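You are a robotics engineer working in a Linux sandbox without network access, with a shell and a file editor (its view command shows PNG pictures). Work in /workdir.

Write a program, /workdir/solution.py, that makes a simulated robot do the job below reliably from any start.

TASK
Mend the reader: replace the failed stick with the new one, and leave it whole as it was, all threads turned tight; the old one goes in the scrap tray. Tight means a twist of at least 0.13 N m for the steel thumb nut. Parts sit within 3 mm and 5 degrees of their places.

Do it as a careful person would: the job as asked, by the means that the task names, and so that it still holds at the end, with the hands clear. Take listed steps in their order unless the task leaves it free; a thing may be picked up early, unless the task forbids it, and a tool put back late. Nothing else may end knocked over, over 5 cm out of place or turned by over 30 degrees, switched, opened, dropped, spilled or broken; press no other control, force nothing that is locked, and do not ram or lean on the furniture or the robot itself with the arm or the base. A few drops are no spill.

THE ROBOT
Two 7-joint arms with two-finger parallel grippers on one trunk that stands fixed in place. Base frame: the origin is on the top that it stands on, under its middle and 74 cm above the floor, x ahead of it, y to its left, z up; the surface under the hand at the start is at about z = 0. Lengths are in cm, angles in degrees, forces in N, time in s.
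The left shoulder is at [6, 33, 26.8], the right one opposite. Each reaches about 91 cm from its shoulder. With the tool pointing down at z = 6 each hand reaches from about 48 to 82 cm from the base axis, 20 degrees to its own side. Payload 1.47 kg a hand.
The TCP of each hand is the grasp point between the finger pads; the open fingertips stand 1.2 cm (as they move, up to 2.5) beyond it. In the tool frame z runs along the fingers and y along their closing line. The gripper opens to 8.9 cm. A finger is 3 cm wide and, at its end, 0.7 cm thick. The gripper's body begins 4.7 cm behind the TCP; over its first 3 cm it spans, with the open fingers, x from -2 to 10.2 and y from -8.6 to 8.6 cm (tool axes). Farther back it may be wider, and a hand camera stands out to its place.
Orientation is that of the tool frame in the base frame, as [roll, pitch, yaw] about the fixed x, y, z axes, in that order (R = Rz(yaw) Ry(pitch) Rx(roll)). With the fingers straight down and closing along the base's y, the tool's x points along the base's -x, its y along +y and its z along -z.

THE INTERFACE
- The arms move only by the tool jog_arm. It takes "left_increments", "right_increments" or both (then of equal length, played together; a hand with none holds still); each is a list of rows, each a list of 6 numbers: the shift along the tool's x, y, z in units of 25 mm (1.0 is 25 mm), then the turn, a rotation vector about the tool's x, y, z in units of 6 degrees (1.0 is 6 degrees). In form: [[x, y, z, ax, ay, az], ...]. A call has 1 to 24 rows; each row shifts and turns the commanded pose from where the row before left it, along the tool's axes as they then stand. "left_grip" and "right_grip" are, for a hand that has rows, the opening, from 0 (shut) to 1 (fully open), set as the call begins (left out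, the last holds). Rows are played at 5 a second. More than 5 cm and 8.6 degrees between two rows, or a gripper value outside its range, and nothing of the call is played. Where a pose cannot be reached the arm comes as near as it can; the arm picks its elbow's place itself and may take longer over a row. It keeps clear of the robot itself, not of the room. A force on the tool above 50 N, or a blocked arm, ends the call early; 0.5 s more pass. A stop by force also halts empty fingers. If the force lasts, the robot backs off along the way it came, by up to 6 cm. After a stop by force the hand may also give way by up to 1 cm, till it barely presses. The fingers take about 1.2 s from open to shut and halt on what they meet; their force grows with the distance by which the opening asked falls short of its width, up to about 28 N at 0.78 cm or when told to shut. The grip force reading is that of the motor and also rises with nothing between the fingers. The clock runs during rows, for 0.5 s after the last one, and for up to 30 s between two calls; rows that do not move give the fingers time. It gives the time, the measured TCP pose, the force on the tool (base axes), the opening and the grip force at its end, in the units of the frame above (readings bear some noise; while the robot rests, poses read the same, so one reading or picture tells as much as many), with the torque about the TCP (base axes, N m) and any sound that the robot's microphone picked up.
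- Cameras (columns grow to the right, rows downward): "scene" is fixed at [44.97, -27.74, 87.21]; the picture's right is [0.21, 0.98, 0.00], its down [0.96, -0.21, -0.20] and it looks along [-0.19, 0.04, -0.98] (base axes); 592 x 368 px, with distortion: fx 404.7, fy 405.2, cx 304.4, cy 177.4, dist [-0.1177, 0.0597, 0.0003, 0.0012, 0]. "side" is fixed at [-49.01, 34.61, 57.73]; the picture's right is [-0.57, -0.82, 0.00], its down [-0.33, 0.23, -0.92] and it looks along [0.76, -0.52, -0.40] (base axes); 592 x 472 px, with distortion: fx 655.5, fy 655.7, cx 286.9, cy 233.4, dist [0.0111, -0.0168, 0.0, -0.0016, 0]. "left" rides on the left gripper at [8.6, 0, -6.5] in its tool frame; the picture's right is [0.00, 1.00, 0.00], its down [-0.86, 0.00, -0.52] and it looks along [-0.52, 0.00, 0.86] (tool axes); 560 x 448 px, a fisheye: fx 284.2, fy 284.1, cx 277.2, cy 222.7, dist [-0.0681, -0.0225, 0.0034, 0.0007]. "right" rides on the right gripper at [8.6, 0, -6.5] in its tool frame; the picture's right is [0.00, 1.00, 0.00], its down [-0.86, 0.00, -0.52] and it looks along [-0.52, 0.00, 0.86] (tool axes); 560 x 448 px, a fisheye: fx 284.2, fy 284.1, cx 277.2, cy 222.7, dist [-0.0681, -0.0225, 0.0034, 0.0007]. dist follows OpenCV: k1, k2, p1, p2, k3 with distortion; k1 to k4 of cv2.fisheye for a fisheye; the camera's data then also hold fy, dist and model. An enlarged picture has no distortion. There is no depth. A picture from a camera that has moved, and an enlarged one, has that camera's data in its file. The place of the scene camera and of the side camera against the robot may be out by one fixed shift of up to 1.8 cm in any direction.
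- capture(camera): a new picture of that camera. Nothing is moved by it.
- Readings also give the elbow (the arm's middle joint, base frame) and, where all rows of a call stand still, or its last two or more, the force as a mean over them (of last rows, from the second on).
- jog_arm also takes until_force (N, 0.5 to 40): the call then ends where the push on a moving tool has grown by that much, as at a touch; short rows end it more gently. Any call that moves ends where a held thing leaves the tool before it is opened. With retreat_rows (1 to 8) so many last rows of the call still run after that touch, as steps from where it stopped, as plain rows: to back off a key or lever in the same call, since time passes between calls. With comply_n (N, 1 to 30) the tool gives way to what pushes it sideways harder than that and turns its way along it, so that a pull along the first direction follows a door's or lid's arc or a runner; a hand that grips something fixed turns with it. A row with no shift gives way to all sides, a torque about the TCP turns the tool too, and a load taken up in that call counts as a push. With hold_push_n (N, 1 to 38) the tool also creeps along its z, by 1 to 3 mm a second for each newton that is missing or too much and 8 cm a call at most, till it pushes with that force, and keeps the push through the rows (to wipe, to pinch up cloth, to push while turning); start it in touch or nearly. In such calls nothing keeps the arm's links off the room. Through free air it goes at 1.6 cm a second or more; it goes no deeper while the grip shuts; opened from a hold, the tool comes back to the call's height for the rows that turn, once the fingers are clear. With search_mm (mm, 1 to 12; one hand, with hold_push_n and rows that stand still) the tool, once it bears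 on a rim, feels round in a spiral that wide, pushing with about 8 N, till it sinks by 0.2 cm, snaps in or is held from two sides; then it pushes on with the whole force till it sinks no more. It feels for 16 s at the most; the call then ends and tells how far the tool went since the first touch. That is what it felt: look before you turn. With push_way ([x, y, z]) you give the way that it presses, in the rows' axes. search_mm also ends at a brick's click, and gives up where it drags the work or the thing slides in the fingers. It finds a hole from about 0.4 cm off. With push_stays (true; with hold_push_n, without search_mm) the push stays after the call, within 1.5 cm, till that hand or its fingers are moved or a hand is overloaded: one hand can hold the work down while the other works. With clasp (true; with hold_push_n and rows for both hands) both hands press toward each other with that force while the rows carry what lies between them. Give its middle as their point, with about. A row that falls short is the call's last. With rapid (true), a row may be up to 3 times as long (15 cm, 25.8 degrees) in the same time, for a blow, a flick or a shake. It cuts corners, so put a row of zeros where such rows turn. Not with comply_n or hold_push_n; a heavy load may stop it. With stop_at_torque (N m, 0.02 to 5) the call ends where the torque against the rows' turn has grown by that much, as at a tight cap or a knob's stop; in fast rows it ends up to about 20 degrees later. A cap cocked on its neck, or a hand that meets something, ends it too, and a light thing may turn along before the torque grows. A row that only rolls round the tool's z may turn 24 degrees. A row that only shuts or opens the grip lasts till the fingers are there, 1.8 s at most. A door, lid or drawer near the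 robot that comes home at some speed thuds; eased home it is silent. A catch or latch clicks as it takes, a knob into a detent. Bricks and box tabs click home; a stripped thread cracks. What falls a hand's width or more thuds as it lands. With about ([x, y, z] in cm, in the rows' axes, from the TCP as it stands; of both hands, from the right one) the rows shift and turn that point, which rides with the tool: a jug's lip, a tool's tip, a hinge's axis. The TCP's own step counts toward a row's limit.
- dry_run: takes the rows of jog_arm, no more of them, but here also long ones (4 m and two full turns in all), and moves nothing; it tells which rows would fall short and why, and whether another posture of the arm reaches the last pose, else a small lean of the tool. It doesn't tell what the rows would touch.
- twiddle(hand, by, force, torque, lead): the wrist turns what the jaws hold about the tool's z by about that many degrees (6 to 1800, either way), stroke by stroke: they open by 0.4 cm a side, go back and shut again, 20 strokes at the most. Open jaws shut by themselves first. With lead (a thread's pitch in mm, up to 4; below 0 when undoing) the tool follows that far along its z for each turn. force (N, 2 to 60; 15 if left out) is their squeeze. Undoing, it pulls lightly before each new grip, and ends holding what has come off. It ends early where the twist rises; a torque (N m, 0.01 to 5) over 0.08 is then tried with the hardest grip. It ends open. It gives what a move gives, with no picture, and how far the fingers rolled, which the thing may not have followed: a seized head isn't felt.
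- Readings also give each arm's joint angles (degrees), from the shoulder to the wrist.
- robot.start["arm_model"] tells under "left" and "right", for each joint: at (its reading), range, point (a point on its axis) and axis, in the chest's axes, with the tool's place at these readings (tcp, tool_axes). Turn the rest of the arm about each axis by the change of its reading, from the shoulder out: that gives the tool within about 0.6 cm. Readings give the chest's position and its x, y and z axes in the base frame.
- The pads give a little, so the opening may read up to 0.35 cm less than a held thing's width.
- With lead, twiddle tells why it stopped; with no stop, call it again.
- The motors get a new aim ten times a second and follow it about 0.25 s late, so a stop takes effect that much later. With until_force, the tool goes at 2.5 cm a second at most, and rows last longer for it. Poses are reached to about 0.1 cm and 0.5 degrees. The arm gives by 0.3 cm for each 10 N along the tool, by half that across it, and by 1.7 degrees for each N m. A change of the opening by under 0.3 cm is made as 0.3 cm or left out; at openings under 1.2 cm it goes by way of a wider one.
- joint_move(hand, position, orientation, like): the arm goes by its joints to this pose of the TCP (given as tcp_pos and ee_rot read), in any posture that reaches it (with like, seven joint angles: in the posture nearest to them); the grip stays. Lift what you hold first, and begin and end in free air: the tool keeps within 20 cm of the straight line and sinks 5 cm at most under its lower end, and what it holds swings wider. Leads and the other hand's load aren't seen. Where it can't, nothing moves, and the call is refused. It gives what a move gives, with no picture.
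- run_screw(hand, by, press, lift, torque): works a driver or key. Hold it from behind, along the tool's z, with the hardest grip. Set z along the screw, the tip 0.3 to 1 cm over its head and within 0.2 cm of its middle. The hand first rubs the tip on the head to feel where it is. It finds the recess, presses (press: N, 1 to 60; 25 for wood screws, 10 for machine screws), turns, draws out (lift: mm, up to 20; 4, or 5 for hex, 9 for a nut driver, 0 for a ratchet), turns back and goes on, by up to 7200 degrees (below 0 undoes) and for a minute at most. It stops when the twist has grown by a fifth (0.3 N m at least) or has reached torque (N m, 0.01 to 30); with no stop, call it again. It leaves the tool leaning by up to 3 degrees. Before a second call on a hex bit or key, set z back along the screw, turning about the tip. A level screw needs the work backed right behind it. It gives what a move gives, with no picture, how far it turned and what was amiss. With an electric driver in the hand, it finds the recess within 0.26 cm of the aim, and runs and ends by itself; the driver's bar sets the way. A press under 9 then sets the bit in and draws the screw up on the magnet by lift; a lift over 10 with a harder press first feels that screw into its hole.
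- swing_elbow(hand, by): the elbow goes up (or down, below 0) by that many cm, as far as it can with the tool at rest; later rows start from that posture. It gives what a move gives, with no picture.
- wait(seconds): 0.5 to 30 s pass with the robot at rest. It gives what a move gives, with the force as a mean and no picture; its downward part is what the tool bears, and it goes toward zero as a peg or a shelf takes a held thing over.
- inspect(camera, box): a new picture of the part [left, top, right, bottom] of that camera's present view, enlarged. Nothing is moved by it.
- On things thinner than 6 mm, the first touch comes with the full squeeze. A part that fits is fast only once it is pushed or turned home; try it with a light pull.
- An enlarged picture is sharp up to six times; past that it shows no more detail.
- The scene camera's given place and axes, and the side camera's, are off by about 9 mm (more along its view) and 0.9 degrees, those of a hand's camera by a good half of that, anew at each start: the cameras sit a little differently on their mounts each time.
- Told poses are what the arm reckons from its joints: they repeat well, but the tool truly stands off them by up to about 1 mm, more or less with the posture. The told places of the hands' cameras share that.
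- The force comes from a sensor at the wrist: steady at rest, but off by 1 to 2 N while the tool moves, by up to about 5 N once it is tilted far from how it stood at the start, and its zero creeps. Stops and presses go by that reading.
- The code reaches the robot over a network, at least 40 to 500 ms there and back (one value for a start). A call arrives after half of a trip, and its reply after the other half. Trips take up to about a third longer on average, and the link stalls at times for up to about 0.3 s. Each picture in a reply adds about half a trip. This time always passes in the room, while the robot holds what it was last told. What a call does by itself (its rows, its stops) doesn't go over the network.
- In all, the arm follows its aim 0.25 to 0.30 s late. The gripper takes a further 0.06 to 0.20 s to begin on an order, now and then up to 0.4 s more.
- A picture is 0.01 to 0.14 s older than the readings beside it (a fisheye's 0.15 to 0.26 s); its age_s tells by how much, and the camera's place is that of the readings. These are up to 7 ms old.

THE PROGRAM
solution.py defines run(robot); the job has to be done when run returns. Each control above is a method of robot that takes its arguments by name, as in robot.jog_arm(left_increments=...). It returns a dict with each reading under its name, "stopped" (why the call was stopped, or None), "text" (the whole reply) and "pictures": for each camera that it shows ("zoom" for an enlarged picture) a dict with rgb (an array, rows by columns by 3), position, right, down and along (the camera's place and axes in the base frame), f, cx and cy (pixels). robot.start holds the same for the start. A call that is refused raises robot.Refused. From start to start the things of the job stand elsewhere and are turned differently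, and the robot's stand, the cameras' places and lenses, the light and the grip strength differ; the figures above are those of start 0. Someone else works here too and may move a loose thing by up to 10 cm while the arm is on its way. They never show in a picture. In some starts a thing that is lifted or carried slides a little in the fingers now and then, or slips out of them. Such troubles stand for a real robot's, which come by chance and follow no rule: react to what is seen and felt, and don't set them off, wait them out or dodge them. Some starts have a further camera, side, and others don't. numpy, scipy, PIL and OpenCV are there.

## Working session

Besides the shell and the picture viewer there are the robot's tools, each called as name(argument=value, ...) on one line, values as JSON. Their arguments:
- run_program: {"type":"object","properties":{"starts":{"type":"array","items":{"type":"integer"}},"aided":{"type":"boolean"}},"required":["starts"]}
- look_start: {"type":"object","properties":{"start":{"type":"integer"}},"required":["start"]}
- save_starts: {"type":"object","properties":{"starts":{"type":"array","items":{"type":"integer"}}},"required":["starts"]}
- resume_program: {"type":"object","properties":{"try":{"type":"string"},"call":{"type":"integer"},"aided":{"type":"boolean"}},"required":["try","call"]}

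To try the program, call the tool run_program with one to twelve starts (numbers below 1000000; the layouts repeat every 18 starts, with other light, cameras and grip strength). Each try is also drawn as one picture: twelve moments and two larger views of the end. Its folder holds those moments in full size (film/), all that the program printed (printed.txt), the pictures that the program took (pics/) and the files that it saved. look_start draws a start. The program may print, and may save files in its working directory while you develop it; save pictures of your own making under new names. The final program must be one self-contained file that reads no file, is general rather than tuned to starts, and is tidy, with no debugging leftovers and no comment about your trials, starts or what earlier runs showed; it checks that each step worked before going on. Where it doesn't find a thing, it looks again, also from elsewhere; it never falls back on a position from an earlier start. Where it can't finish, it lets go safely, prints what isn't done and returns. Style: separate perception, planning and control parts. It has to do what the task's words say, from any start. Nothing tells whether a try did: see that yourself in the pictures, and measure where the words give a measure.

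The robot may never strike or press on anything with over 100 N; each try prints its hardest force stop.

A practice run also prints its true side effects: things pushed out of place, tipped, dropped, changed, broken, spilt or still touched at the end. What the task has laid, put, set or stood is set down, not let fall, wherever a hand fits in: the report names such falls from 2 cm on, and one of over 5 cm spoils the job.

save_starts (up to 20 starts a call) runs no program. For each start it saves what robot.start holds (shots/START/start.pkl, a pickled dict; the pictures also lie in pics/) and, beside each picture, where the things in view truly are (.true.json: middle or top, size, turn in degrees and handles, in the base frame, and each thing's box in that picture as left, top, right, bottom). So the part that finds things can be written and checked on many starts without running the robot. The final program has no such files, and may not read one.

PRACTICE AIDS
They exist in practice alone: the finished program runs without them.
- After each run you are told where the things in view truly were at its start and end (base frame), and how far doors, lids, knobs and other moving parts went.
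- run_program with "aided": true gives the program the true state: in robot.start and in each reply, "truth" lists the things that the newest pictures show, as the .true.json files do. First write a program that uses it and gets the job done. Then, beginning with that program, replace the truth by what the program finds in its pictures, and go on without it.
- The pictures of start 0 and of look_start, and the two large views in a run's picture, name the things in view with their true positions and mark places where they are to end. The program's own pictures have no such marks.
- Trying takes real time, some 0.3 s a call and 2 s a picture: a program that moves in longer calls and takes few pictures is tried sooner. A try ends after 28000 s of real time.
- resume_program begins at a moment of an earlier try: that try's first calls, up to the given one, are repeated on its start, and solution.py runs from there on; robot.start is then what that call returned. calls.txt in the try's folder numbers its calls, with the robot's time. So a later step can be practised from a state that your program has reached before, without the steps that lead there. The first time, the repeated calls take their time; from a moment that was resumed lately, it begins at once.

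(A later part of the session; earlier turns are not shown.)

```bash
cd /workdir && sed -n 225,254p src/10_parts.py; grep -n "def search_fallen" -B2 -A75 src/25_search.py; sed -n '1,/^class Mover/p' src/40_arm.py
```

```text
    shape.paint("red", (-5.5, 5.5), (-1, 1), 2.2)
    return shape


SHAPES = {"reader": base_shape(), "heat sink": sink_shape(), "hood": hood_shape(), "plug": plug_shape(),
          "first nut": nut_shape(), "second nut": nut_shape(), "tray": tray_shape(),
          "old stick": stick_shape("red"), "new stick": stick_shape("green")}
FALLEN_SHAPES = {**SHAPES, "plug": fallen_plug_shape(), **dict.fromkeys(NUTS, fallen_nut_shape()),
                 "old stick": fallen_stick_shape("red"), "new stick": fallen_stick_shape("green")}


def aslant(name, lean):
    """A part that leans by this angle about its y, with its lowest point on the table."""
    shape = FALLEN_SHAPES[name]
    pose = turn(y=lean) @ shift(z=-shape.face / 2)
    return raised(pose, -carry(pose, shape.corners())[:, 2].min())


UPRIGHT = np.eye(4)
RESTS = {**dict.fromkeys(SHAPES, [UPRIGHT]),        # the ways in which a part may lie after a fall
         **{nut: [UPRIGHT, aslant(nut, -90)] for nut in NUTS},
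         **{stick: [UPRIGHT, aslant(stick, 180)] for stick in STICKS},
         "plug": [UPRIGHT, aslant("plug", -90), aslant("plug", 180)]}


def finger_reach(opening):
    """How far the fingertips stand beyond the TCP."""
    return np.sqrt(5.5 ** 2 - (opening / 2 - 0.9) ** 2) - 3.0


141-
142-
143:def search_fallen(view, name, middle, reach, height_at, count):
144-    """The likeliest poses of a part that lies anyhow, on the table or on other things; so many for each rest."""
145-    shape, poses = FALLEN_SHAPES[name], []
146-    for rest in RESTS[name]:
147-        sightings = [sighting for level in (0, 1.2, 2.2, 3.2, 5)
148-                     for sighting in search(view, shape, middle, reach, raised(rest, level))
149-                     if level < height_at(place_of(sighting.pose)) + 0.7 and sighting.rating > 0.3]
150-        poses += distinct(view, shape, [sighting.pose for sighting in best_first(sightings)])[:count]
151-    return poses
152-
153-
154-def distinct(view, shape, poses):
155-    """Of the poses that the view shows on one spot, the first."""
156-    rays = [unit(carry(pose, (0, 0, shape.face / 2)) - view.eye) for pose in poses]
157-    kept = []
158-    for index, ray in enumerate(rays):
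159-        if all(np.linalg.norm(ray - rays[other]) > 0.045 for other in kept):
160-            kept.append(index)
161-    return [poses[index] for index in kept]
162-
163-
164-def rated(view, shape, guess, spans, slack, others):
165-    """Fits a shape near a guess; gives its rating, from 0 to 1, and its pose."""
166-    fit = fit_shape([view], shape, guess, spans, slack, others)
167-    colour = colour_match(view, shape, fit.pose, others)
168-    return Sighting(fit.found * ramp(colour, 0.1, 0.7) * min(1, fit.seen / 0.08), fit.pose)
169-
170-
171-def best_fit(view, shape, guess, spans, slack, others):
172-    """The same, tried also where the shape's echoes may have led the fit astray."""
173-    slack, fine = np.maximum(spans, slack), np.minimum(spans, (0.22, 0.1, 0.15, 1.5, 1.5, 1))
174-    first = rated(view, shape, guess, spans, slack, others)
175-    echoes = [x for x in shape.echoes if abs(x) < 1 or abs(x + between(guess, first.pose)[0]) < spans[0]]
176-    return best_of([first] + [rated(view, shape, first.pose @ shift(x), fine, slack, others) for x in echoes])
177-
178-
179-def end_for_end(shape, pose):
180-    return pose @ shift(shape.points[:, 0].min() + shape.points[:, 0].max()) @ turn(z=180)
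181-
182-
183-def identify(view, shape, guess, others=(), slack=(0, 0, 0, 0, 0, 0)):
184-    """Fits a shape at a rough pose, and the other way round if that is clearly better."""
185-    spans = (0.8, 0.8, 0, 0, 0, 5 if shape.repeat else 0)
186-    sighting = best_fit(view, shape, guess, spans, slack, others)
187-    if shape.repeat == 360:
188-        reverse = best_fit(view, shape, end_for_end(shape, guess), spans, slack, others)
189-        if reverse.rating > 1.1 * sighting.rating:
190-            return reverse
191-    return sighting
192-
193-
194-def resting(shape, pose, others):
195-    """How likely a shape can rest at this pose, from 0 to 1: not in the table, in another thing or in the air."""
196-    corners = carry(pose, shape.corners())
197-    points, core = np.vstack([carry(pose, shape.points), corners]), 0.6 * corners + 0.4 * corners.mean(0)
198-    gap, core_gap = (np.min([each[:, 2]] + [solid.distance(each) for solid in others]) for each in (points, core))
199-    return ramp(points[:, 2].min(), -1.0, -0.4) * ramp(core_gap, -0.45, -0.25) * (1 - 0.2 * ramp(gap, 0.5, 1.5))
200-
201-
202-def fit_freely(views, shape, guess, random):
203-    """Fits a shape in all six steps, by drawing poses about the best so far."""
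204-    pose, ray = guess, np.r_[unit(place_of(guess) - views[0].eye) @ guess[:3, :3], 0, 0, 0]
205-    spread = np.diag(np.square([0.25 + 0.06 * shape.radius, 0.3, 0.3, 10, 10, 6])) + np.outer(ray, ray)
206-    for _ in range(10):
207-        steps = random.multivariate_normal(np.zeros(6), spread, 4000)
208-        reach = 2 * np.hypot(steps[:, :3].std(0).max(), np.radians(steps[:, 3:].std(0).max()) * shape.radius)
209-        scores = edge_scores(outlines_near(views, shape, pose, reach), pose, steps, 0.25)
210-        elite = steps[np.argsort(-scores)[:60]]
211-        pose, spread = nudge(pose, elite.mean(0)), 1.3 * np.cov(elite.T)
212-    return fit_shape(views, shape, pose, np.zeros(6), (0.2, 0.2, 0.2, 3, 3, 3)).pose
213-
214-
215-def fit_fallen(views, shape, guess, others, random):
216-    """The best of several fits of a part that lies anyhow, each rated by the worst view."""
217-    def sighting(start):
218-        pose, slack = fit_freely(views, shape, start, random), (0.05, 0.05, 0.05, 0.5, 0.5, 0.5)


# ======================================================================================
# Control
# ======================================================================================

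STILL, UP = np.zeros(6), np.array([0.0, 0.0, 1.0])


class Arm:
    """One arm with its gripper and camera.

    pose is where the tool is read to be.  aim is where it was told to be, which is what rows start from;
    the two differ by the arm's give while it is strained by a push or pull.
    """

    ROW_UNITS, FULL_OPENING = np.array([2.5, 2.5, 2.5, 6, 6, 6]), 8.9
    GIVE = 0.045    # cm for each N

    def __init__(self, robot, name, world, arms):
        self.robot, self.name, self.world, self.arms = robot, name, world, arms
        self.chain = Chain(robot.start["arm_model"][name], robot.start["chest position"])
        self.camera = Camera(robot, name, doubt=3.0)
        self.at_rest = self.strained = self.bumped = False
        self.asked_opening = self.FULL_OPENING
        self.dead_ends = []     # tool poses that it failed to get to
        self.read(robot.start)
        self.aim, self.free_force = self.pose, self.force
        self.mount = inverse(self.pose) @ self.camera.first.pose

    def read(self, reply):
        self.pose = shift(*reply[f"{self.name}_tcp_pos"])
        self.pose[:3, :3] = Rotation.from_euler("xyz", reply[f"{self.name}_ee_rot"], degrees=True).as_matrix()
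        self.joints = np.array(reply[f"{self.name}_joint angles"])
        self.force, self.torque = np.array(reply[f"{self.name}_force"]), np.array(reply[f"{self.name}_wrist_torque"])
        self.opening = reply[f"{self.name}_grip_width"]
        self.heard = reply.get("heard")
        self.world.put(self.name, self.pose)

    @property
    def load(self):
        """The name of the part in the fingers, if any."""
        return next(iter(self.world.riders(self.name)), None)

    def call(self, control, **arguments):
        try:
            reply = getattr(self.robot, control)(**arguments)
        except self.robot.Refused as refusal:
            raise Failure(f"the robot refused a move ({refusal})") from refusal
        for arm in self.arms.values():
            arm.read(reply)
            if reply["stopped"] and arm.strained:       # a stop gives both arms a new aim
                arm.aim = shift(*-self.GIVE * arm.push) @ arm.pose
        return reply["stopped"]

    def jog(self, steps, opening=None, **options):
        """Plays steps along the tool's axes; gives the reason if they were cut short."""
        options[f"{self.name}_increments"] = (np.array(steps) / self.ROW_UNITS).tolist()
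        if opening is not None:
            self.asked_opening = opening
            options[f"{self.name}_grip"] = float(np.clip(opening / self.FULL_OPENING, 0, 1))
        stopped = self.call("jog_arm", **options)
        self.track(functools.reduce(nudge, steps, self.aim), stopped)
        return stopped

    def track(self, aim, stopped):
        """Notes the aim after a move.  The tool stands a little off it by chance, so readings count in part."""
        if self.strained:
            self.aim = self.aim if stopped else aim
        elif not stopped and self.is_at(aim, 0.16, 0.8):
            self.aim = nudge(aim, 0.3 * between(aim, self.pose))
        else:
            self.aim = self.pose
        self.feel_load(stopped)

    def feel_load(self, stopped):
        """Raises Dropped if the fingers have closed where the load was."""
        name = self.load
        if name and stopped:
            self.call("wait", seconds=0.6)
        if name and abs(self.opening - GRASPS[name].width) > 0.4:
            self.world.put(name, levelled(self.world.pose(name)))
            self.strained = False
            self.grip(GRASPS[name].opening)
            raise Dropped(f"the {name} slipped out of the fingers")

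    def grip(self, opening):
        self.jog([STILL], opening)

    def glide(self, poses, pace=3.5, opening=None, **options):
        """Goes straight through the poses at so many cm a row; a pose given twice is a short halt."""
        steps, here = [], self.aim
        for pose in poses:
            distance, angle = apart(here, pose)
            count = int(max(distance / pace, angle / 7.5)) + 1
            way, rotation = (place_of(pose) - place_of(here)) / count, between(here, pose)[3:] / count
            for _ in range(count):
                steps.append(np.r_[way @ here[:3, :3], rotation])
                here = nudge(here, steps[-1])
        steps.append(STILL)
        for first in range(0, len(steps), 24):
            goal = functools.reduce(nudge, steps[first:first + 24], self.aim)
            stopped = self.jog(steps[first:first + 24], opening, **options)
            if stopped or not self.is_at(goal, 1.5, 5):
                return stopped
        return None

    def is_at(self, pose, distance=0.6, angle=2.5):
        return bool(np.all(np.less(apart(self.pose, pose), (distance, angle))))

    def move(self, *poses, pace=3.5):
        """Goes through free air."""
        stopped = self.glide(poses, pace)
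        if stopped:
            raise Failure(f"the {self.name} arm was stopped ({stopped})")
        if not self.is_at(poses[-1], 1.5, 5):
            self.dead_ends.append(poses[-1])
            raise Unreachable(f"the {self.name} arm falls short")

    def settle(self, pose):
        """Goes to a nearby pose and makes up for the small errors of the move."""
        for _ in range(3):
            if np.any(np.greater(apart(self.aim, pose), (0.035, 0.25))):
                self.move(pose, pace=1.5)

    def feel(self, pose, force, pace):
        """Goes toward a pose until it touches something; tells whether it did."""
        touched = self.glide([pose], pace, until_force=force) is not None
        if not touched and not self.is_at(pose, 0.25 + self.GIVE * force):
            self.dead_ends.append(pose)
        return touched

    def rise(self, height, pace=1.5):
        self.move(raised(self.aim, height), pace=pace)

    @property
    def is_aloft(self):
        return self.pose[2, 3] > Planner.SAFE_HEIGHT - 2

    def jump(self, pose, posture):
        """Goes by the joints, which can change the arm's posture; tells whether the robot found a way."""
        if not self.is_aloft:   # such a move swings wide
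            return False
        angles = Rotation.from_matrix(pose[:3, :3]).as_euler("xyz", degrees=True)
        try:
            stopped = self.call("joint_move", hand=self.name, position=place_of(pose).tolist(),
                                orientation=angles.tolist(), like=np.asarray(posture).tolist())
        except Failure:
            return False
        self.track(pose, stopped)
        return not stopped

    def step_along(self, way, length):
        return np.r_[length * way @ self.pose[:3, :3], 0, 0, 0]

    @property
    def push(self):
        """The force on the tool, less what was read when it was last known to be free."""
        return self.force - self.free_force

    def zero_force(self):
        self.free_force = self.force

    def urge(self, way, limit, travel):
        """Pushes or pulls bit by bit and gives way sideways; true once it clicks or has come so far with ease."""
        start, bearing, self.strained = place_of(self.pose), self.push, True
        for _ in range(30):
            sideways = np.cross(way, np.cross(self.push - bearing, way))
            stopped = self.jog([self.step_along(way + sideways / 6, 0.07)] * 2 + [STILL])
            resistance = -self.push @ way
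            if self.heard:
                return True
            if stopped or resistance > limit or (place_of(self.pose) - start) @ way > travel:
                return not stopped and resistance < 4
        return False

    def bear(self, force, until_click=False):
        """Leans on what it touches; true once the tool bears this force, or at a click that is awaited."""
        start, self.strained = place_of(self.pose), True
        for _ in range(16):
            surplus = self.push - force
            if np.linalg.norm(surplus) < 2.5 or (until_click and self.heard):
                return True
            step = self.step_along(unit(surplus), min(0.013 * np.linalg.norm(surplus), 0.14))
            if self.jog([step, step, STILL]) or np.linalg.norm(place_of(self.pose) - start) > 0.8:
                break
        return False

    def ease(self):
        """Takes the strain off the tool without moving it."""
        self.glide([self.pose], 0.3)
        self.strained = False

    def wiggle(self):
        """Circles on what it touches, pressing lightly, so that a part finds its hole."""
        pressed, self.strained = raised(self.aim, -0.2), True
        rings = np.vstack([polygon(0, 0, radius, 8) for radius in (0.15, 0.26)])
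        self.glide([pressed] + [shift(x, y) @ pressed for x, y in rings] + [pressed])
        self.ease()


class Mover:
```

```bash
cd /workdir && cat src/43_scout*.py
```

```text
class Scout(Mover):
    """Looks for things, moving the cameras where it must."""

    FAINT, SURE, CLEAR = 0.33, 0.52, 0.74   # the ratings from which a thing is glimpsed, seen, and seen beyond doubt
    READER_SLACK = (0, 0, 0.15, 0.3, 0.3, 0)

    def __init__(self, robot):
        super().__init__(robot)
        self.overhead = Camera(robot, "scene", doubt=3.0)
        self.overhead_pose = self.overhead.first.pose
        self.parking = Parking(self.arms, self.world, self.floor)
        self.fallen = {}    # the parts that lie anyhow, each with the views that showed it

    def view(self, arm, points=None):
        """A view from a hand, or from the overhead camera if there is no arm."""
        if arm is None:
            spheres = np.vstack([MAST[:-1]] + [each.chain.body(each.joints) for each in self.arms.values()])
            return self.overhead.view(self.overhead_pose, [Ball(ball[:3], ball[3] + 1.5) for ball in spheres], points)
        other = self.arms[other_hand(arm.name)]
        screens = [solid.grown(0.15) for solid in hand_solids(arm.pose, arm.opening)[:8]]
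        if not other.at_rest:
            screens += [solid.grown(0.3) for solid in hand_solids(other.pose, other.opening)]
        return arm.camera.view(arm.pose @ arm.mount, screens, points, arm.pose)

    def all_but(self, name):
        """The other things, made a little larger so that none, and so no twin, can be taken for this one."""
        return [solid.grown(0.15) for solid in self.world.solids(without=[name, *self.world.riders(name)])]

    def rate(self, arm, name, guess, focus=None):
        """Looks closely for a thing at about this pose."""
        shape, doubt = self.world.shape(name), (arm.camera if arm else self.overhead).doubt
        view = self.view(arm, frame_of(shape, guess, 1.3) if focus is None else around(focus, 6.5, 4.2, 1))
        slack = self.READER_SLACK if name == "reader" and arm else STILL
        ray = place_of(guess) - view.eye
        step = min(0.03 * np.linalg.norm(ray), 1.8)
        count = round(0.7 * doubt / step)
        if doubt:
            slack = (0, 0, 0.8 * step, 1, 1, 0)
        return best_of(identify(view, shape, shift(*k * step * unit(ray)) @ guess, self.all_but(name), slack)
                       for k in range(-count, count + 1))

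    def sightings(self, arm, name, middle, reach):
        """Searches a whole picture for a thing and rates the likeliest places."""
        shape = self.world.shape(name)
        for _, guess in search(self.view(arm), shape, middle, reach):
            if self.world.knows(name):      # of the ways round that look alike, it is the nearest
                change = wrap(yaw_of(self.world.pose(name)) - yaw_of(guess))
                guess = guess @ turn(z=180 * (abs(change) > 90) if shape.repeat else change)
            yield self.rate(arm, name, guess)

    def note(self, name, sightings):
        """Takes the first clear sighting, or else the best one if that is good enough; gives its rating or 0."""
        best = Sighting(0.0, None)
        for sighting in sightings:
            best = best_of([best, sighting])
            if best.rating > self.CLEAR:
                break
        if best.rating < self.SURE:
            return 0.0
        self.world.put(name, best.pose)
        return best.rating

    def spot(self, arm, name, middle, reach):
        return self.note(name, self.sightings(arm, name, middle, reach))

    def tour(self, places, height):
        """Brings an empty hand over each of the places that one can reach; yields its arm and the place."""
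        for place in places:
            with contextlib.suppress(Unreachable):
                yield self.hover_over(place, height), place

    def find(self, arm, name):
        """Looks for a thing that is not where it was: nearby, from higher up, then all over the table."""
        last = self.world.pose(name)
        for height in (14, 22, 30):
            if arm.pose[2, 3] < height:
                arm.glide([lifted(arm.pose, height)])
            if self.spot(arm, name, place_of(last), 14):
                return
        if name in GRASPS and not arm.load:
            raise Dropped(f"the {name} is not where it was")
        self.discover(name)

    def discover(self, name):
        """Searches the table about the reader: from above, then with the hands where that left doubt."""
        self.clear_view()
        middle = place_of(self.world.pose("reader")) if self.world.knows("reader") else np.array([28.0, -14.0, 0.0])
        rating = self.spot(None, name, middle, 40)
        if rating < self.CLEAR:
            places = ([place_of(self.world.pose(name))] if rating else []) + self.floor.least_known(middle)
            if not any(self.spot(arm, name, place, 18) for arm, place in self.tour(places, 27)):
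                raise Failure(f"the {name} is nowhere to be seen")
        self.world.put(name, levelled(self.world.pose(name)))

    def locate(self, arm, name, focus=None):
        """Notes where a thing, with all that rides on it, is now; true if about where it was thought."""
        name = self.world.root(name)
        before = self.world.pose(name)
        if name in self.fallen:     # two views agree on it already, and glare may pale it in this one
            if not self.follow_fallen(arm, name, [before], self.fallen[name][:2], 0.55 * self.SURE):
                raise Dropped(f"the {name} is not where it fell")
        else:
            rating, pose = self.rate(arm, name, levelled(before), focus)
            if rating > self.FAINT and near(name, before, pose, 0.6, 3):    # where it is likely, a glimpse will do
                rating = max(1.25 * rating, self.SURE)
            elsewhere = self.sightings(arm, name, place_of(before), 12)
            if not self.note(name, itertools.chain([Sighting(rating, pose)], elsewhere)):
                self.find(arm, name)
                return False
        return near(name, before, self.world.pose(name), 1.3, 8)

    def refit(self, arm, name, spans, *wider):
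        """Looks how a part sits in its place or in the fingers; tells whether it was seen there.

        spans: how far to search.
        wider: further searches, each as its middle, its spans and the margin by which its fit has to be better.
        """
        guess, others = self.world.pose(name), self.world.solids(without=[name])
        shape = FALLEN_SHAPES[name] if name in self.fallen else SHAPES[name]
        view = self.view(arm, frame_of(shape, guess, 0.7))
        slack, best = (0.03, 0.03, 0.03, 0.3, 0.3, 0.3 * bool(shape.repeat)), Sighting(0.0, None)
        for middle, each, margin in ((STILL, spans, 1), *wider):
            if best.rating * margin < 1:
                rating, pose = best_fit(view, shape, nudge(guess, middle), each, slack, others)
                best = best_of([best, Sighting(rating / margin * (rating > self.SURE), pose)])
        if best.rating:
            self.world.move(name, best.pose)
        return bool(best.rating)

    def candidates(self, arm, name, middle):
        """The three likeliest spots where a part may lie anyhow, each as its sightings and the close view."""
        shape, whole, spots = FALLEN_SHAPES[name], self.view(arm), []
        tops = self.floor.grid.grown(self.floor.terrain(self.world, without=[name]), shape.radius + 1)
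        height_at = functools.partial(self.floor.grid.read, tops)
        for rough in distinct(whole, shape, search_fallen(whole, name, middle, 11, height_at, 4)):
            view = self.view(arm, frame_of(shape, rough, 2.2))
            sightings = best_first(fit_fallen([view], shape, guess, self.all_but(name), self.planner.random)
                                   for guess in [rough] + search_fallen(view, name, place_of(rough), 2.5, height_at, 1))
            if sightings[0].rating > self.SURE:
                spots.append((sightings, view))
        return sorted(spots, key=lambda spot: -spot[0][0].rating)[:3]

    def follow_fallen(self, arm, name, guesses, views, enough):
        """Adds a view to the earlier ones of a fallen part; notes the part if they all agree, and tells so."""
        shape = FALLEN_SHAPES[name]
        views = [*views, self.view(arm, frame_of(shape, guesses[0], 2.2))]
        rating, pose = best_of(fit_fallen(views, shape, guess, self.all_but(name), self.planner.random)
                               for guess in guesses)
        if rating > enough:
            self.world.put(name, pose)
            self.fallen[name] = views
        return rating > enough

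    def second_look(self, name, sightings, view):
        """Looks at such a spot from other sides; tells whether the part is there."""
        guesses = [sighting.pose for sighting in sightings]
        for side, enough in ((1, self.CLEAR), (-1, (self.CLEAR + self.SURE) / 2), (1.6, self.SURE)):
            with contextlib.suppress(Unreachable):
                arm = self.hover_over(place_of(guesses[0]), 12, yaw_of(view.tool) + side * np.array([70, 100, 130]))
                if self.follow_fallen(arm, name, guesses, [view], enough):
                    return True
        return False

    def find_fallen(self, name):
        """Looks for a part that lies anyhow, from all sides and then farther off, until two views agree on it."""
        world, last = self.world, self.world.pose(name)
        for arm in self.arms.values():
            if arm.pose[2, 3] < 13:
                arm.glide([lifted(arm.pose, 13)], 1.5)
        offsets = np.vstack([[0, 0], polygon(0, 0, 6, 3), polygon(0, 0, 16, 6), polygon(0, 0, 30, 10)])
        if not any(self.second_look(name, *spot) for arm, place in self.tour(last[:2, 3] + offsets, 16)
                   for spot in self.candidates(arm, name, place)):
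            raise Failure(f"the {name} is nowhere to be seen")
        if name in NUTS and world.pose(name)[:3, 2] @ last[:3, 2] < -0.5:      # its two faces look alike
            self.turn_over(name)
        if self.parking.lies_free(name):
            world.put(name, levelled(world.pose(name)))
            del self.fallen[name]

    def turn_over(self, nut):
        """Notes that a nut is the other way up than was thought."""
        self.world.move(nut, self.world.pose(nut) @ aslant(nut, 180))

    def map_table(self):
        self.clear_view()
        self.floor.forget()
        self.floor.update(self.view(None), self.world)

    def map_round(self, name):
        """Looks with a hand at the table round a part, where the robot hides it from the overhead camera."""
        place, reader = place_of(self.world.pose(name)), place_of(self.world.pose("reader"))
        for share in (0.3, 0, 0.6):
            if self.floor.unseen_round(place, 8).any():
                for arm, _ in self.tour([place + share * (reader - place)], 24):
                    self.floor.update(self.view(arm), self.world, self.floor.unseen_round(place, 16))

    def align_overhead(self):
        """Corrects the overhead camera's place by the reader, which the hands have measured."""
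        self.clear_view()
        measured = self.world.pose("reader")
        if self.spot(None, "reader", place_of(measured), 6):
            seen = flat(*place_of(self.world.pose("reader")), yaw_of(self.world.pose("reader")))
            if near("reader", measured, seen, 6, 3):
                self.overhead_pose, self.overhead.doubt = measured @ inverse(seen) @ self.overhead_pose, 0.0
        self.world.put("reader", measured)

    def calibrate(self, arm):
        """Finds how the hand's camera sits on the hand, from five views of the reader."""
        for _ in range(4):
            stations = self.planner.calibration_poses(arm.name, self.world.pose("reader"))
            self.travel(arm, raised(stations[0], 6), stations[0])
            if not self.spot(arm, "reader", place_of(self.world.pose("reader")), 7):
                self.find(arm, "reader")
                continue
            shape, pose = self.world.shape("reader"), self.world.pose("reader")
            views, poses = [], []
            for station in self.planner.calibration_poses(arm.name, pose):
                if not self.travel(arm, self.planner.cleared(arm.name, station)):
                    continue
                view = self.view(arm, frame_of(shape, pose, 1.5))
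                fit = fit_shape([view], shape, pose, (1.6, 1.6, 1.2, 0, 0, 2.5), (0, 0, 0, 1, 1, 0))
                if fit.found > self.SURE:
                    views.append(view)
                    poses.append(fit.pose)
                    pose = flat(*place_of(fit.pose), yaw_of(fit.pose))
            if len(views) >= 4:
                mount, pose, miss = fit_mount(views, shape, poses, arm.mount)
                if miss < 0.9:
                    arm.mount, arm.camera.doubt = mount, 0.0
                    self.world.put("reader", pose)
                    return
        raise Failure(f"the {arm.name} camera could not be calibrated")
```

```bash
cd /workdir && cat src/10_parts*.py && cat dev/build.py
```

```text
# ======================================================================================
# Part models.  Each part's frame lies under its middle, x along it; the reader's x
# points to the socket.
# ======================================================================================

STUD_X, STUD_TOP, PLATE_TOP = 8.0, 3.9, 1.2
NUTS, STICKS = ("first nut", "second nut"), ("old stick", "new stick")
SEATS = {"old stick": shift(0.6, 0, 1.4), "new stick": shift(0.6, 0, 1.4), "plug": shift(-4.2, 0, 1.62),
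         "heat sink": shift(z=2.2), "hood": shift(z=2.6),
         "first nut": shift(-STUD_X, 0, 2.9), "second nut": shift(STUD_X, 0, 2.9)}
THREAD_LENGTH = 0.5     # a nut that has run off its thread rests this much above its seat
PLUG_PROUD = 0.16       # a plug that has not snapped in stands this much above its seat
STICK_TRAVEL = 0.57     # a stick lifts out this far behind its seat
NUT_HEIGHT, STICK_HEIGHT, PLUG_HEIGHT, PIN_LENGTH, TRAY_FLOOR = 1.1, 0.8, 1.225, 0.8, 0.4


class Shape:
    """What the cameras can see of a part: edges, round rods, solids and coloured spots.

    face: the height of the face by which it is best known from above.
    repeat: the turn after which it looks the same, 0 for a round part.
    echoes: shifts along x that bring some of its edges onto others.
    telltales: the colours without which it is something else.
    """

    def __init__(self, face, repeat, spacing=0.2, echoes=(), telltales=()):
        self.face, self.repeat, self.spacing, self.echoes, self.telltales = face, repeat, spacing, echoes, telltales
        self.points, self.tangents, self.weights = np.zeros((0, 3)), np.zeros((0, 3)), np.zeros(0)
        self.rods, self.blocks, self.solids, self.spots = [], [], [], {}

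    @property
    def radius(self):
        return np.linalg.norm(self.points[:, :2], axis=1).max()

    def _add(self, points, tangents, weight):
        self.points = np.vstack([self.points, points])
        self.tangents = np.vstack([self.tangents, tangents])
        self.weights = np.r_[self.weights, np.full(len(points), weight)]

    def line(self, start, end, weight=1.0, trim=0.1):
        start, end = np.array(start, float), np.array(end, float)
        length, way = np.linalg.norm(end - start), unit(end - start)
        count = max(2, round((length - 2 * trim) / self.spacing))
        steps = trim + (np.arange(count) + 0.5) / count * (length - 2 * trim)
        self._add(start + steps[:, None] * way, np.tile(way, (count, 1)), weight)

    def loop(self, outline, z, weight=1.0, trim=0.1, sides=None):
        for side in range(len(outline)) if sides is None else sides:
            self.line([*outline[side], z], [*outline[(side + 1) % len(outline)], z], weight, trim)

    def circle(self, x, y, z, radius, weight=1.0):
        ring = polygon(0, 0, 1, max(16, round(2 * np.pi * radius / self.spacing)), 4)
        self._add(np.c_[[x, y] + radius * ring, np.full(len(ring), z)],
                  np.c_[-ring[:, 1], ring[:, 0], np.zeros(len(ring))], weight)

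    def rod(self, x, y, radius, bottom, top, weight=1.0):
        self.rods.append((np.array([x, y]), radius, bottom, top, weight))
        self.block(polygon(x, y, radius - 0.005), bottom, top)

    def block(self, outline, bottom, top):
        self.blocks.append((outline, bottom, top))
        self.solids.append(Solid.prism(outline, bottom, top))

    def slab(self, outline, bottom, top, trim=0.1):
        self.loop(outline, top, trim=trim)
        self.block(outline, bottom, top)

    def add_spots(self, colour, spots):
        self.spots[colour] = np.vstack([self.spots.get(colour, np.zeros((0, 3))), spots])

    def paint(self, colour, xs, ys, z):
        self.add_spots(colour, list(itertools.product(xs, ys, [z])))

    def paint_round(self, colour, radius, z):
        self.add_spots(colour, np.c_[polygon(0, 0, radius + 0.02, 8), np.full(8, z)])

    def corners(self):
        return np.vstack([np.c_[outline, np.full(len(outline), z)]
                          for outline, bottom, top in self.blocks for z in (bottom, top)])

    def edges_for(self, eye):
        """All edge points with their tangents and weights; a rod's sides depend on the eye."""
        points, tangents, weights = [self.points], [self.tangents], [self.weights]
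        for middle, radius, bottom, top, weight in self.rods:
            toward = eye[:2] - middle
            if weight and np.linalg.norm(toward) > 4 * radius:
                heights = np.linspace(bottom + 0.1, top - 0.1, 8)
                for side in (-1, 1):
                    angle = np.arctan2(toward[1], toward[0]) + side * np.arccos(radius / np.linalg.norm(toward))
                    foot = middle + radius * np.array([np.cos(angle), np.sin(angle)])
                    points.append(np.c_[np.tile(foot, (8, 1)), heights])
                    tangents.append(np.tile([0.0, 0.0, 1.0], (8, 1)))
                    weights.append(np.full(8, weight))
        return np.vstack(points), np.vstack(tangents), np.concatenate(weights)

    def add(self, other, pose):
        """Takes in another shape that stands upright at this pose."""
        rotation, (x, y, z) = pose[:2, :2].T, place_of(pose)
        self.points = np.vstack([self.points, carry(pose, other.points)])
        self.tangents = np.vstack([self.tangents, other.tangents @ pose[:3, :3].T])
        self.weights = np.r_[self.weights, other.weights]
        self.rods += [(middle @ rotation + [x, y], radius, bottom + z, top + z, weight)
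                      for middle, radius, bottom, top, weight in other.rods]
        for outline, bottom, top in other.blocks:
            self.block(outline @ rotation + [x, y], bottom + z, top + z)
        for colour, spots in other.spots.items():
            self.add_spots(colour, carry(pose, spots))
        if other.radius > self.radius / 2 and other.face + z > self.face:
            self.face, self.repeat = other.face + z, min(self.repeat, other.repeat)


def base_shape():
    shape = Shape(PLATE_TOP, 360)
    shape.slab(rectangle(-9.4, 9.4, 3.3), 0, PLATE_TOP - 0.01)
    shape.loop(rectangle(-3.4, 6.6, 2.4), PLATE_TOP)
    shape.slab(rectangle(4.0, 4.8, 1.3), PLATE_TOP, 1.92)
    shape.paint("blue", np.linspace(-2.5, 6, 6), (-1.9, 1.9), PLATE_TOP)
    shape.paint("grey", np.linspace(-8.5, 8.5, 6), (-2.85, 2.85), PLATE_TOP)
    for x in (-STUD_X, STUD_X):
        shape.slab(polygon(x, 0, 0.6, 6, 30), PLATE_TOP, 2.2, trim=0.05)
        shape.rod(x, 0, 0.25, 2.2, STUD_TOP - 0.15)
        shape.block(polygon(x, 0, 0.17), STUD_TOP - 0.15, STUD_TOP)
    return shape


def sink_shape():
    shape = Shape(0.4, 180)
    shape.slab(rectangle(-9, 9, 2.2), 0, 0.4, trim=0.25)
    shape.loop(rectangle(-9, 9, 2.2), 0, 0.3, trim=0.25)
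    shape.loop(rectangle(-3.1, 3.1, 2.15), 1.7, 0.5, sides=(0, 2))
    shape.block(rectangle(-3.1, 3.1, 2.15), 0.4, 1.7)
    for side in (-1, 1):
        shape.circle(side * STUD_X, 0, 0.4, 0.295)
        shape.circle(side * 4.2, 0, 0.4, 0.85)
    shape.paint("grey", (-7, -6, 6, 7), (-1.5, 1.5), 0.4)
    return shape


def hood_shape():
    shape = Shape(2.4, 180)
    shape.slab(rectangle(-5.55, 5.55, 2.4), 0, 2.4, trim=0.2)
    shape.loop(rectangle(-2, 2, 2), 2.4)
    shape.slab(rectangle(-9, 9, 1.4), 0, 0.3, trim=0.2)
    shape.loop(rectangle(-9, 9, 1.4), 0, 0.3, trim=0.2)
    for side in (-1, 1):
        shape.circle(side * STUD_X, 0, 0.3, 0.295)
    shape.paint("blue", (-4.8, -3.8, -2.8, 2.8, 3.8, 4.8), (-1.6, 0, 1.6), 2.4)
    shape.paint("blue", (-6.9, -6.3, 6.3, 6.9), (-0.9, 0.9), 0.3)
    shape.paint("dark", (-1.3, 0, 1.3), (-1.3, 0, 1.3), 2.4)
    return shape


def nut_shape():
    shape = Shape(NUT_HEIGHT, 0, spacing=0.1)
    shape.circle(0, 0, NUT_HEIGHT, 1.02, 0.5)
    shape.circle(0, 0, NUT_HEIGHT, 0.28)
    shape.block(polygon(0, 0, 1.0), 0, NUT_HEIGHT)
    shape.paint("grey", (-0.5, 0.5), (-0.5, 0.5), NUT_HEIGHT)
    return shape


def plug_shape():
    shape = Shape(PLUG_HEIGHT, 0, spacing=0.1)
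    for z, radius, weight in ((PLUG_HEIGHT, 0.68, 0.5), (1.135, 0.74, 0.5), (0, 0.74, 0.5), (-PIN_LENGTH, 0.14, 0.3)):
        shape.circle(0, 0, z, radius, weight)
    shape.block(polygon(0, 0, 0.67), 1.135, PLUG_HEIGHT - 0.01)
    shape.rod(0, 0, 0.74, 0, 1.13)
    shape.rod(0, 0, 0.25, -0.55, 0, 0.5)
    shape.block(polygon(0, 0, 0.13), -PIN_LENGTH, -0.55)
    shape.paint("yellow", (-0.3, 0, 0.3), (-0.3, 0, 0.3), PLUG_HEIGHT)
    return shape


def fallen_nut_shape():
    shape = Shape(NUT_HEIGHT, 0, spacing=0.1)
    shape.rod(0, 0, 1.06, 0.08, NUT_HEIGHT - 0.08)
    shape.block(polygon(0, 0, 0.95), 0, NUT_HEIGHT)
    for z, paint in ((0, -0.04), (NUT_HEIGHT, NUT_HEIGHT)):
        shape.circle(0, 0, z, 1.02, 0.5)
        shape.circle(0, 0, z, 0.28)
        shape.paint("grey", (-0.5, 0.5), (-0.5, 0.5), paint)
    return shape


def fallen_plug_shape():
    shape = plug_shape()
    for radius, z in ((0.75, 0.3), (0.75, 0.9), (0.25, -0.5)):
        shape.paint_round("yellow", radius, z)
    return shape


def stick_shape(label):
    echoes = [0.4 * k for k in range(-4, 5) if k]
    shape = Shape(STICK_HEIGHT, 360, spacing=0.15, echoes=echoes, telltales=(label, "copper"))
    shape.slab(rectangle(-3.4, 3.4, 1.1), 0, STICK_HEIGHT - 0.01)
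    shape.loop(rectangle(-3.0, 3.0, 0.95), STICK_HEIGHT - 0.01)
    shape.loop(rectangle(-4.38, -3.4, 1.1), 0.22, 2.2, sides=(0, 2, 3))      # only the ends show which way it lies
    shape.loop(rectangle(3.4, 3.82, 1.0), 0.22, 2.2, sides=(0, 1, 2))
    shape.block(rectangle(-4.38, -3.4, 1.1), 0.1, 0.22)
    shape.block(rectangle(3.4, 3.82, 1.0), 0.1, 0.22)
    shape.paint(label, (-2.75, 2.75), (-0.6, 0, 0.6), STICK_HEIGHT)
    shape.paint("copper", (-3.2, 3.2), (-0.6, 0, 0.6), STICK_HEIGHT)
    shape.paint("green", (-4.2, -3.9), (-0.7, 0, 0.7), 0.22)
    return shape


def fallen_stick_shape(label):
    shape = stick_shape(label)
    shape.loop(rectangle(-3.4, 3.4, 1.1), 0)
    shape.loop(rectangle(-4.38, -3.4, 1.1), 0.1, 2.2, sides=(0, 2, 3))
    shape.loop(rectangle(3.4, 3.82, 1.0), 0.1, 2.2, sides=(0, 1, 2))
    shape.paint("copper", (-2.75, -1, 1, 2.75), (-0.6, 0, 0.6), -0.04)
    shape.paint("green", (-4.2, -3.9), (-0.7, 0, 0.7), 0.06)
    return shape


def tray_shape():
    shape = Shape(2.2, 180, spacing=0.3)
    shape.loop(rectangle(-6.5, 6.5, 3.75), 2.2, trim=1.0)
    shape.block(rectangle(-6.3, 6.3, 3.55), 0, TRAY_FLOOR)
    for side in (-1, 1):
        shape.block(rectangle(-6.4, 6.4, 0.15) + [0, side * 3.5], 0, 2.1)
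        shape.block(rectangle(-0.15, 0.15, 3.6) + [side * 6.25, 0], 0, 2.1)
    shape.paint("red", np.linspace(-5.5, 5.5, 6), (-2.8, 2.8), 2.2)
    shape.paint("red", (-5.5, 5.5), (-1, 1), 2.2)
    return shape


SHAPES = {"reader": base_shape(), "heat sink": sink_shape(), "hood": hood_shape(), "plug": plug_shape(),
          "first nut": nut_shape(), "second nut": nut_shape(), "tray": tray_shape(),
          "old stick": stick_shape("red"), "new stick": stick_shape("green")}
FALLEN_SHAPES = {**SHAPES, "plug": fallen_plug_shape(), **dict.fromkeys(NUTS, fallen_nut_shape()),
                 "old stick": fallen_stick_shape("red"), "new stick": fallen_stick_shape("green")}


def aslant(name, lean):
    """A part that leans by this angle about its y, with its lowest point on the table."""
    shape = FALLEN_SHAPES[name]
    pose = turn(y=lean) @ shift(z=-shape.face / 2)
    return raised(pose, -carry(pose, shape.corners())[:, 2].min())


UPRIGHT = np.eye(4)
RESTS = {**dict.fromkeys(SHAPES, [UPRIGHT]),        # the ways in which a part may lie after a fall
         **{nut: [UPRIGHT, aslant(nut, -90)] for nut in NUTS},
         **{stick: [UPRIGHT, aslant(stick, 180)] for stick in STICKS},
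         "plug": [UPRIGHT, aslant("plug", -90), aslant("plug", 180)]}


def finger_reach(opening):
    """How far the fingertips stand beyond the TCP."""
    return np.sqrt(5.5 ** 2 - (opening / 2 - 0.9) ** 2) - 3.0


def hand_boxes(opening):
    """The hand as boxes (x, y, z) in the tool frame: four for the fingers, four for their links and base, the rest."""
    tip, half = finger_reach(opening), opening / 2
    knuckle = 5.3 + 0.38 * opening
    boxes = [((-width, width), sorted((side * half, side * (half + thickness))), span)
             for width, thickness, span in ((1.6, 0.75, (tip - 4.7, tip)), (0.9, 1.6, (tip - 4.7, tip - 1.15)),
                                            (1.8, 2.2, (-5.0, tip - 3.8))) for side in (-1, 1)]
    return boxes + [((-1.8, 1.8), (-knuckle, knuckle), (-8.5, -4.0)),
                    ((-2.9, 2.9), (-5.2, 5.2), (-8.5, -4.7)),
                    ((-3.8, 3.8), (-5.3, 5.3), (-18.5, -8.5)),
                    ((-5.7, -3.4), (-2.2, 2.2), (-12.7, -8.5)),
                    ((3.8, 8.0), (-0.6, 0.6), (-14.0, -8.5)),
                    ((7.4, 11.2), (-1.8, 1.8), (-10.5, -6.8)),
                    ((-3.9, 3.9), (-3.9, 3.9), (-29.5, -18.5))]


def hand_solids(tool, opening):
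    return [Solid.box(*box).moved(tool) for box in hand_boxes(opening)]


def box_edges(box, spacing):
    """Points along a box's edges."""
    axes = [np.linspace(low, high, int((high - low) / spacing) + 2) for low, high in box]
    grid = np.array(list(itertools.product(*axes)))
    return grid[sum(np.isin(grid[:, k], box[k]) * 1 for k in range(3)) >= 2]


def finger_points(opening):
    return np.vstack([box_edges(box, 0.35) for box in hand_boxes(opening)[:4]])


def hand_points(opening):
    return np.vstack([box_edges(box, 1.2) for box in hand_boxes(opening)])
"""python3 dev/build.py final | [run=025_start1 step=5 stop=9 probe=/path no_let_go=1]"""
import sys,glob,pickle
parts=[open(f).read().strip('\n') for f in sorted(glob.glob('/workdir/src/*.py'))]
text='\n\n\n'.join(parts)+'\n'
if sys.argv[1:]!=['final']:
    cfg={k:(int(v) if v.isdigit() else v) for k,v in (a.split('=') for a in sys.argv[1:])}
    if 'run' in cfg:
        cfg['run']=glob.glob('/workdir/runs/%03d*'%cfg['run'] if isinstance(cfg['run'],int) else '/workdir/runs/'+cfg['run'])[0].split('/')[-1]
        st=pickle.load(open(f"/workdir/runs/{cfg['run']}/state_{cfg['step']:02d}.pkl",'rb'))
        print('resume',cfg['run'],'call',st['n'],'t',st['t'],[l.strip() for l in open(f"/workdir/runs/{cfg['run']}/calls.txt") if l.split()[0]==str(st['n'])])
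    text+=f'\nCONFIG = {cfg!r}\n'+open('/workdir/dev/tail.py').read()
compile(text,'solution.py','exec'); open('/workdir/solution.py','w').write(text)
```

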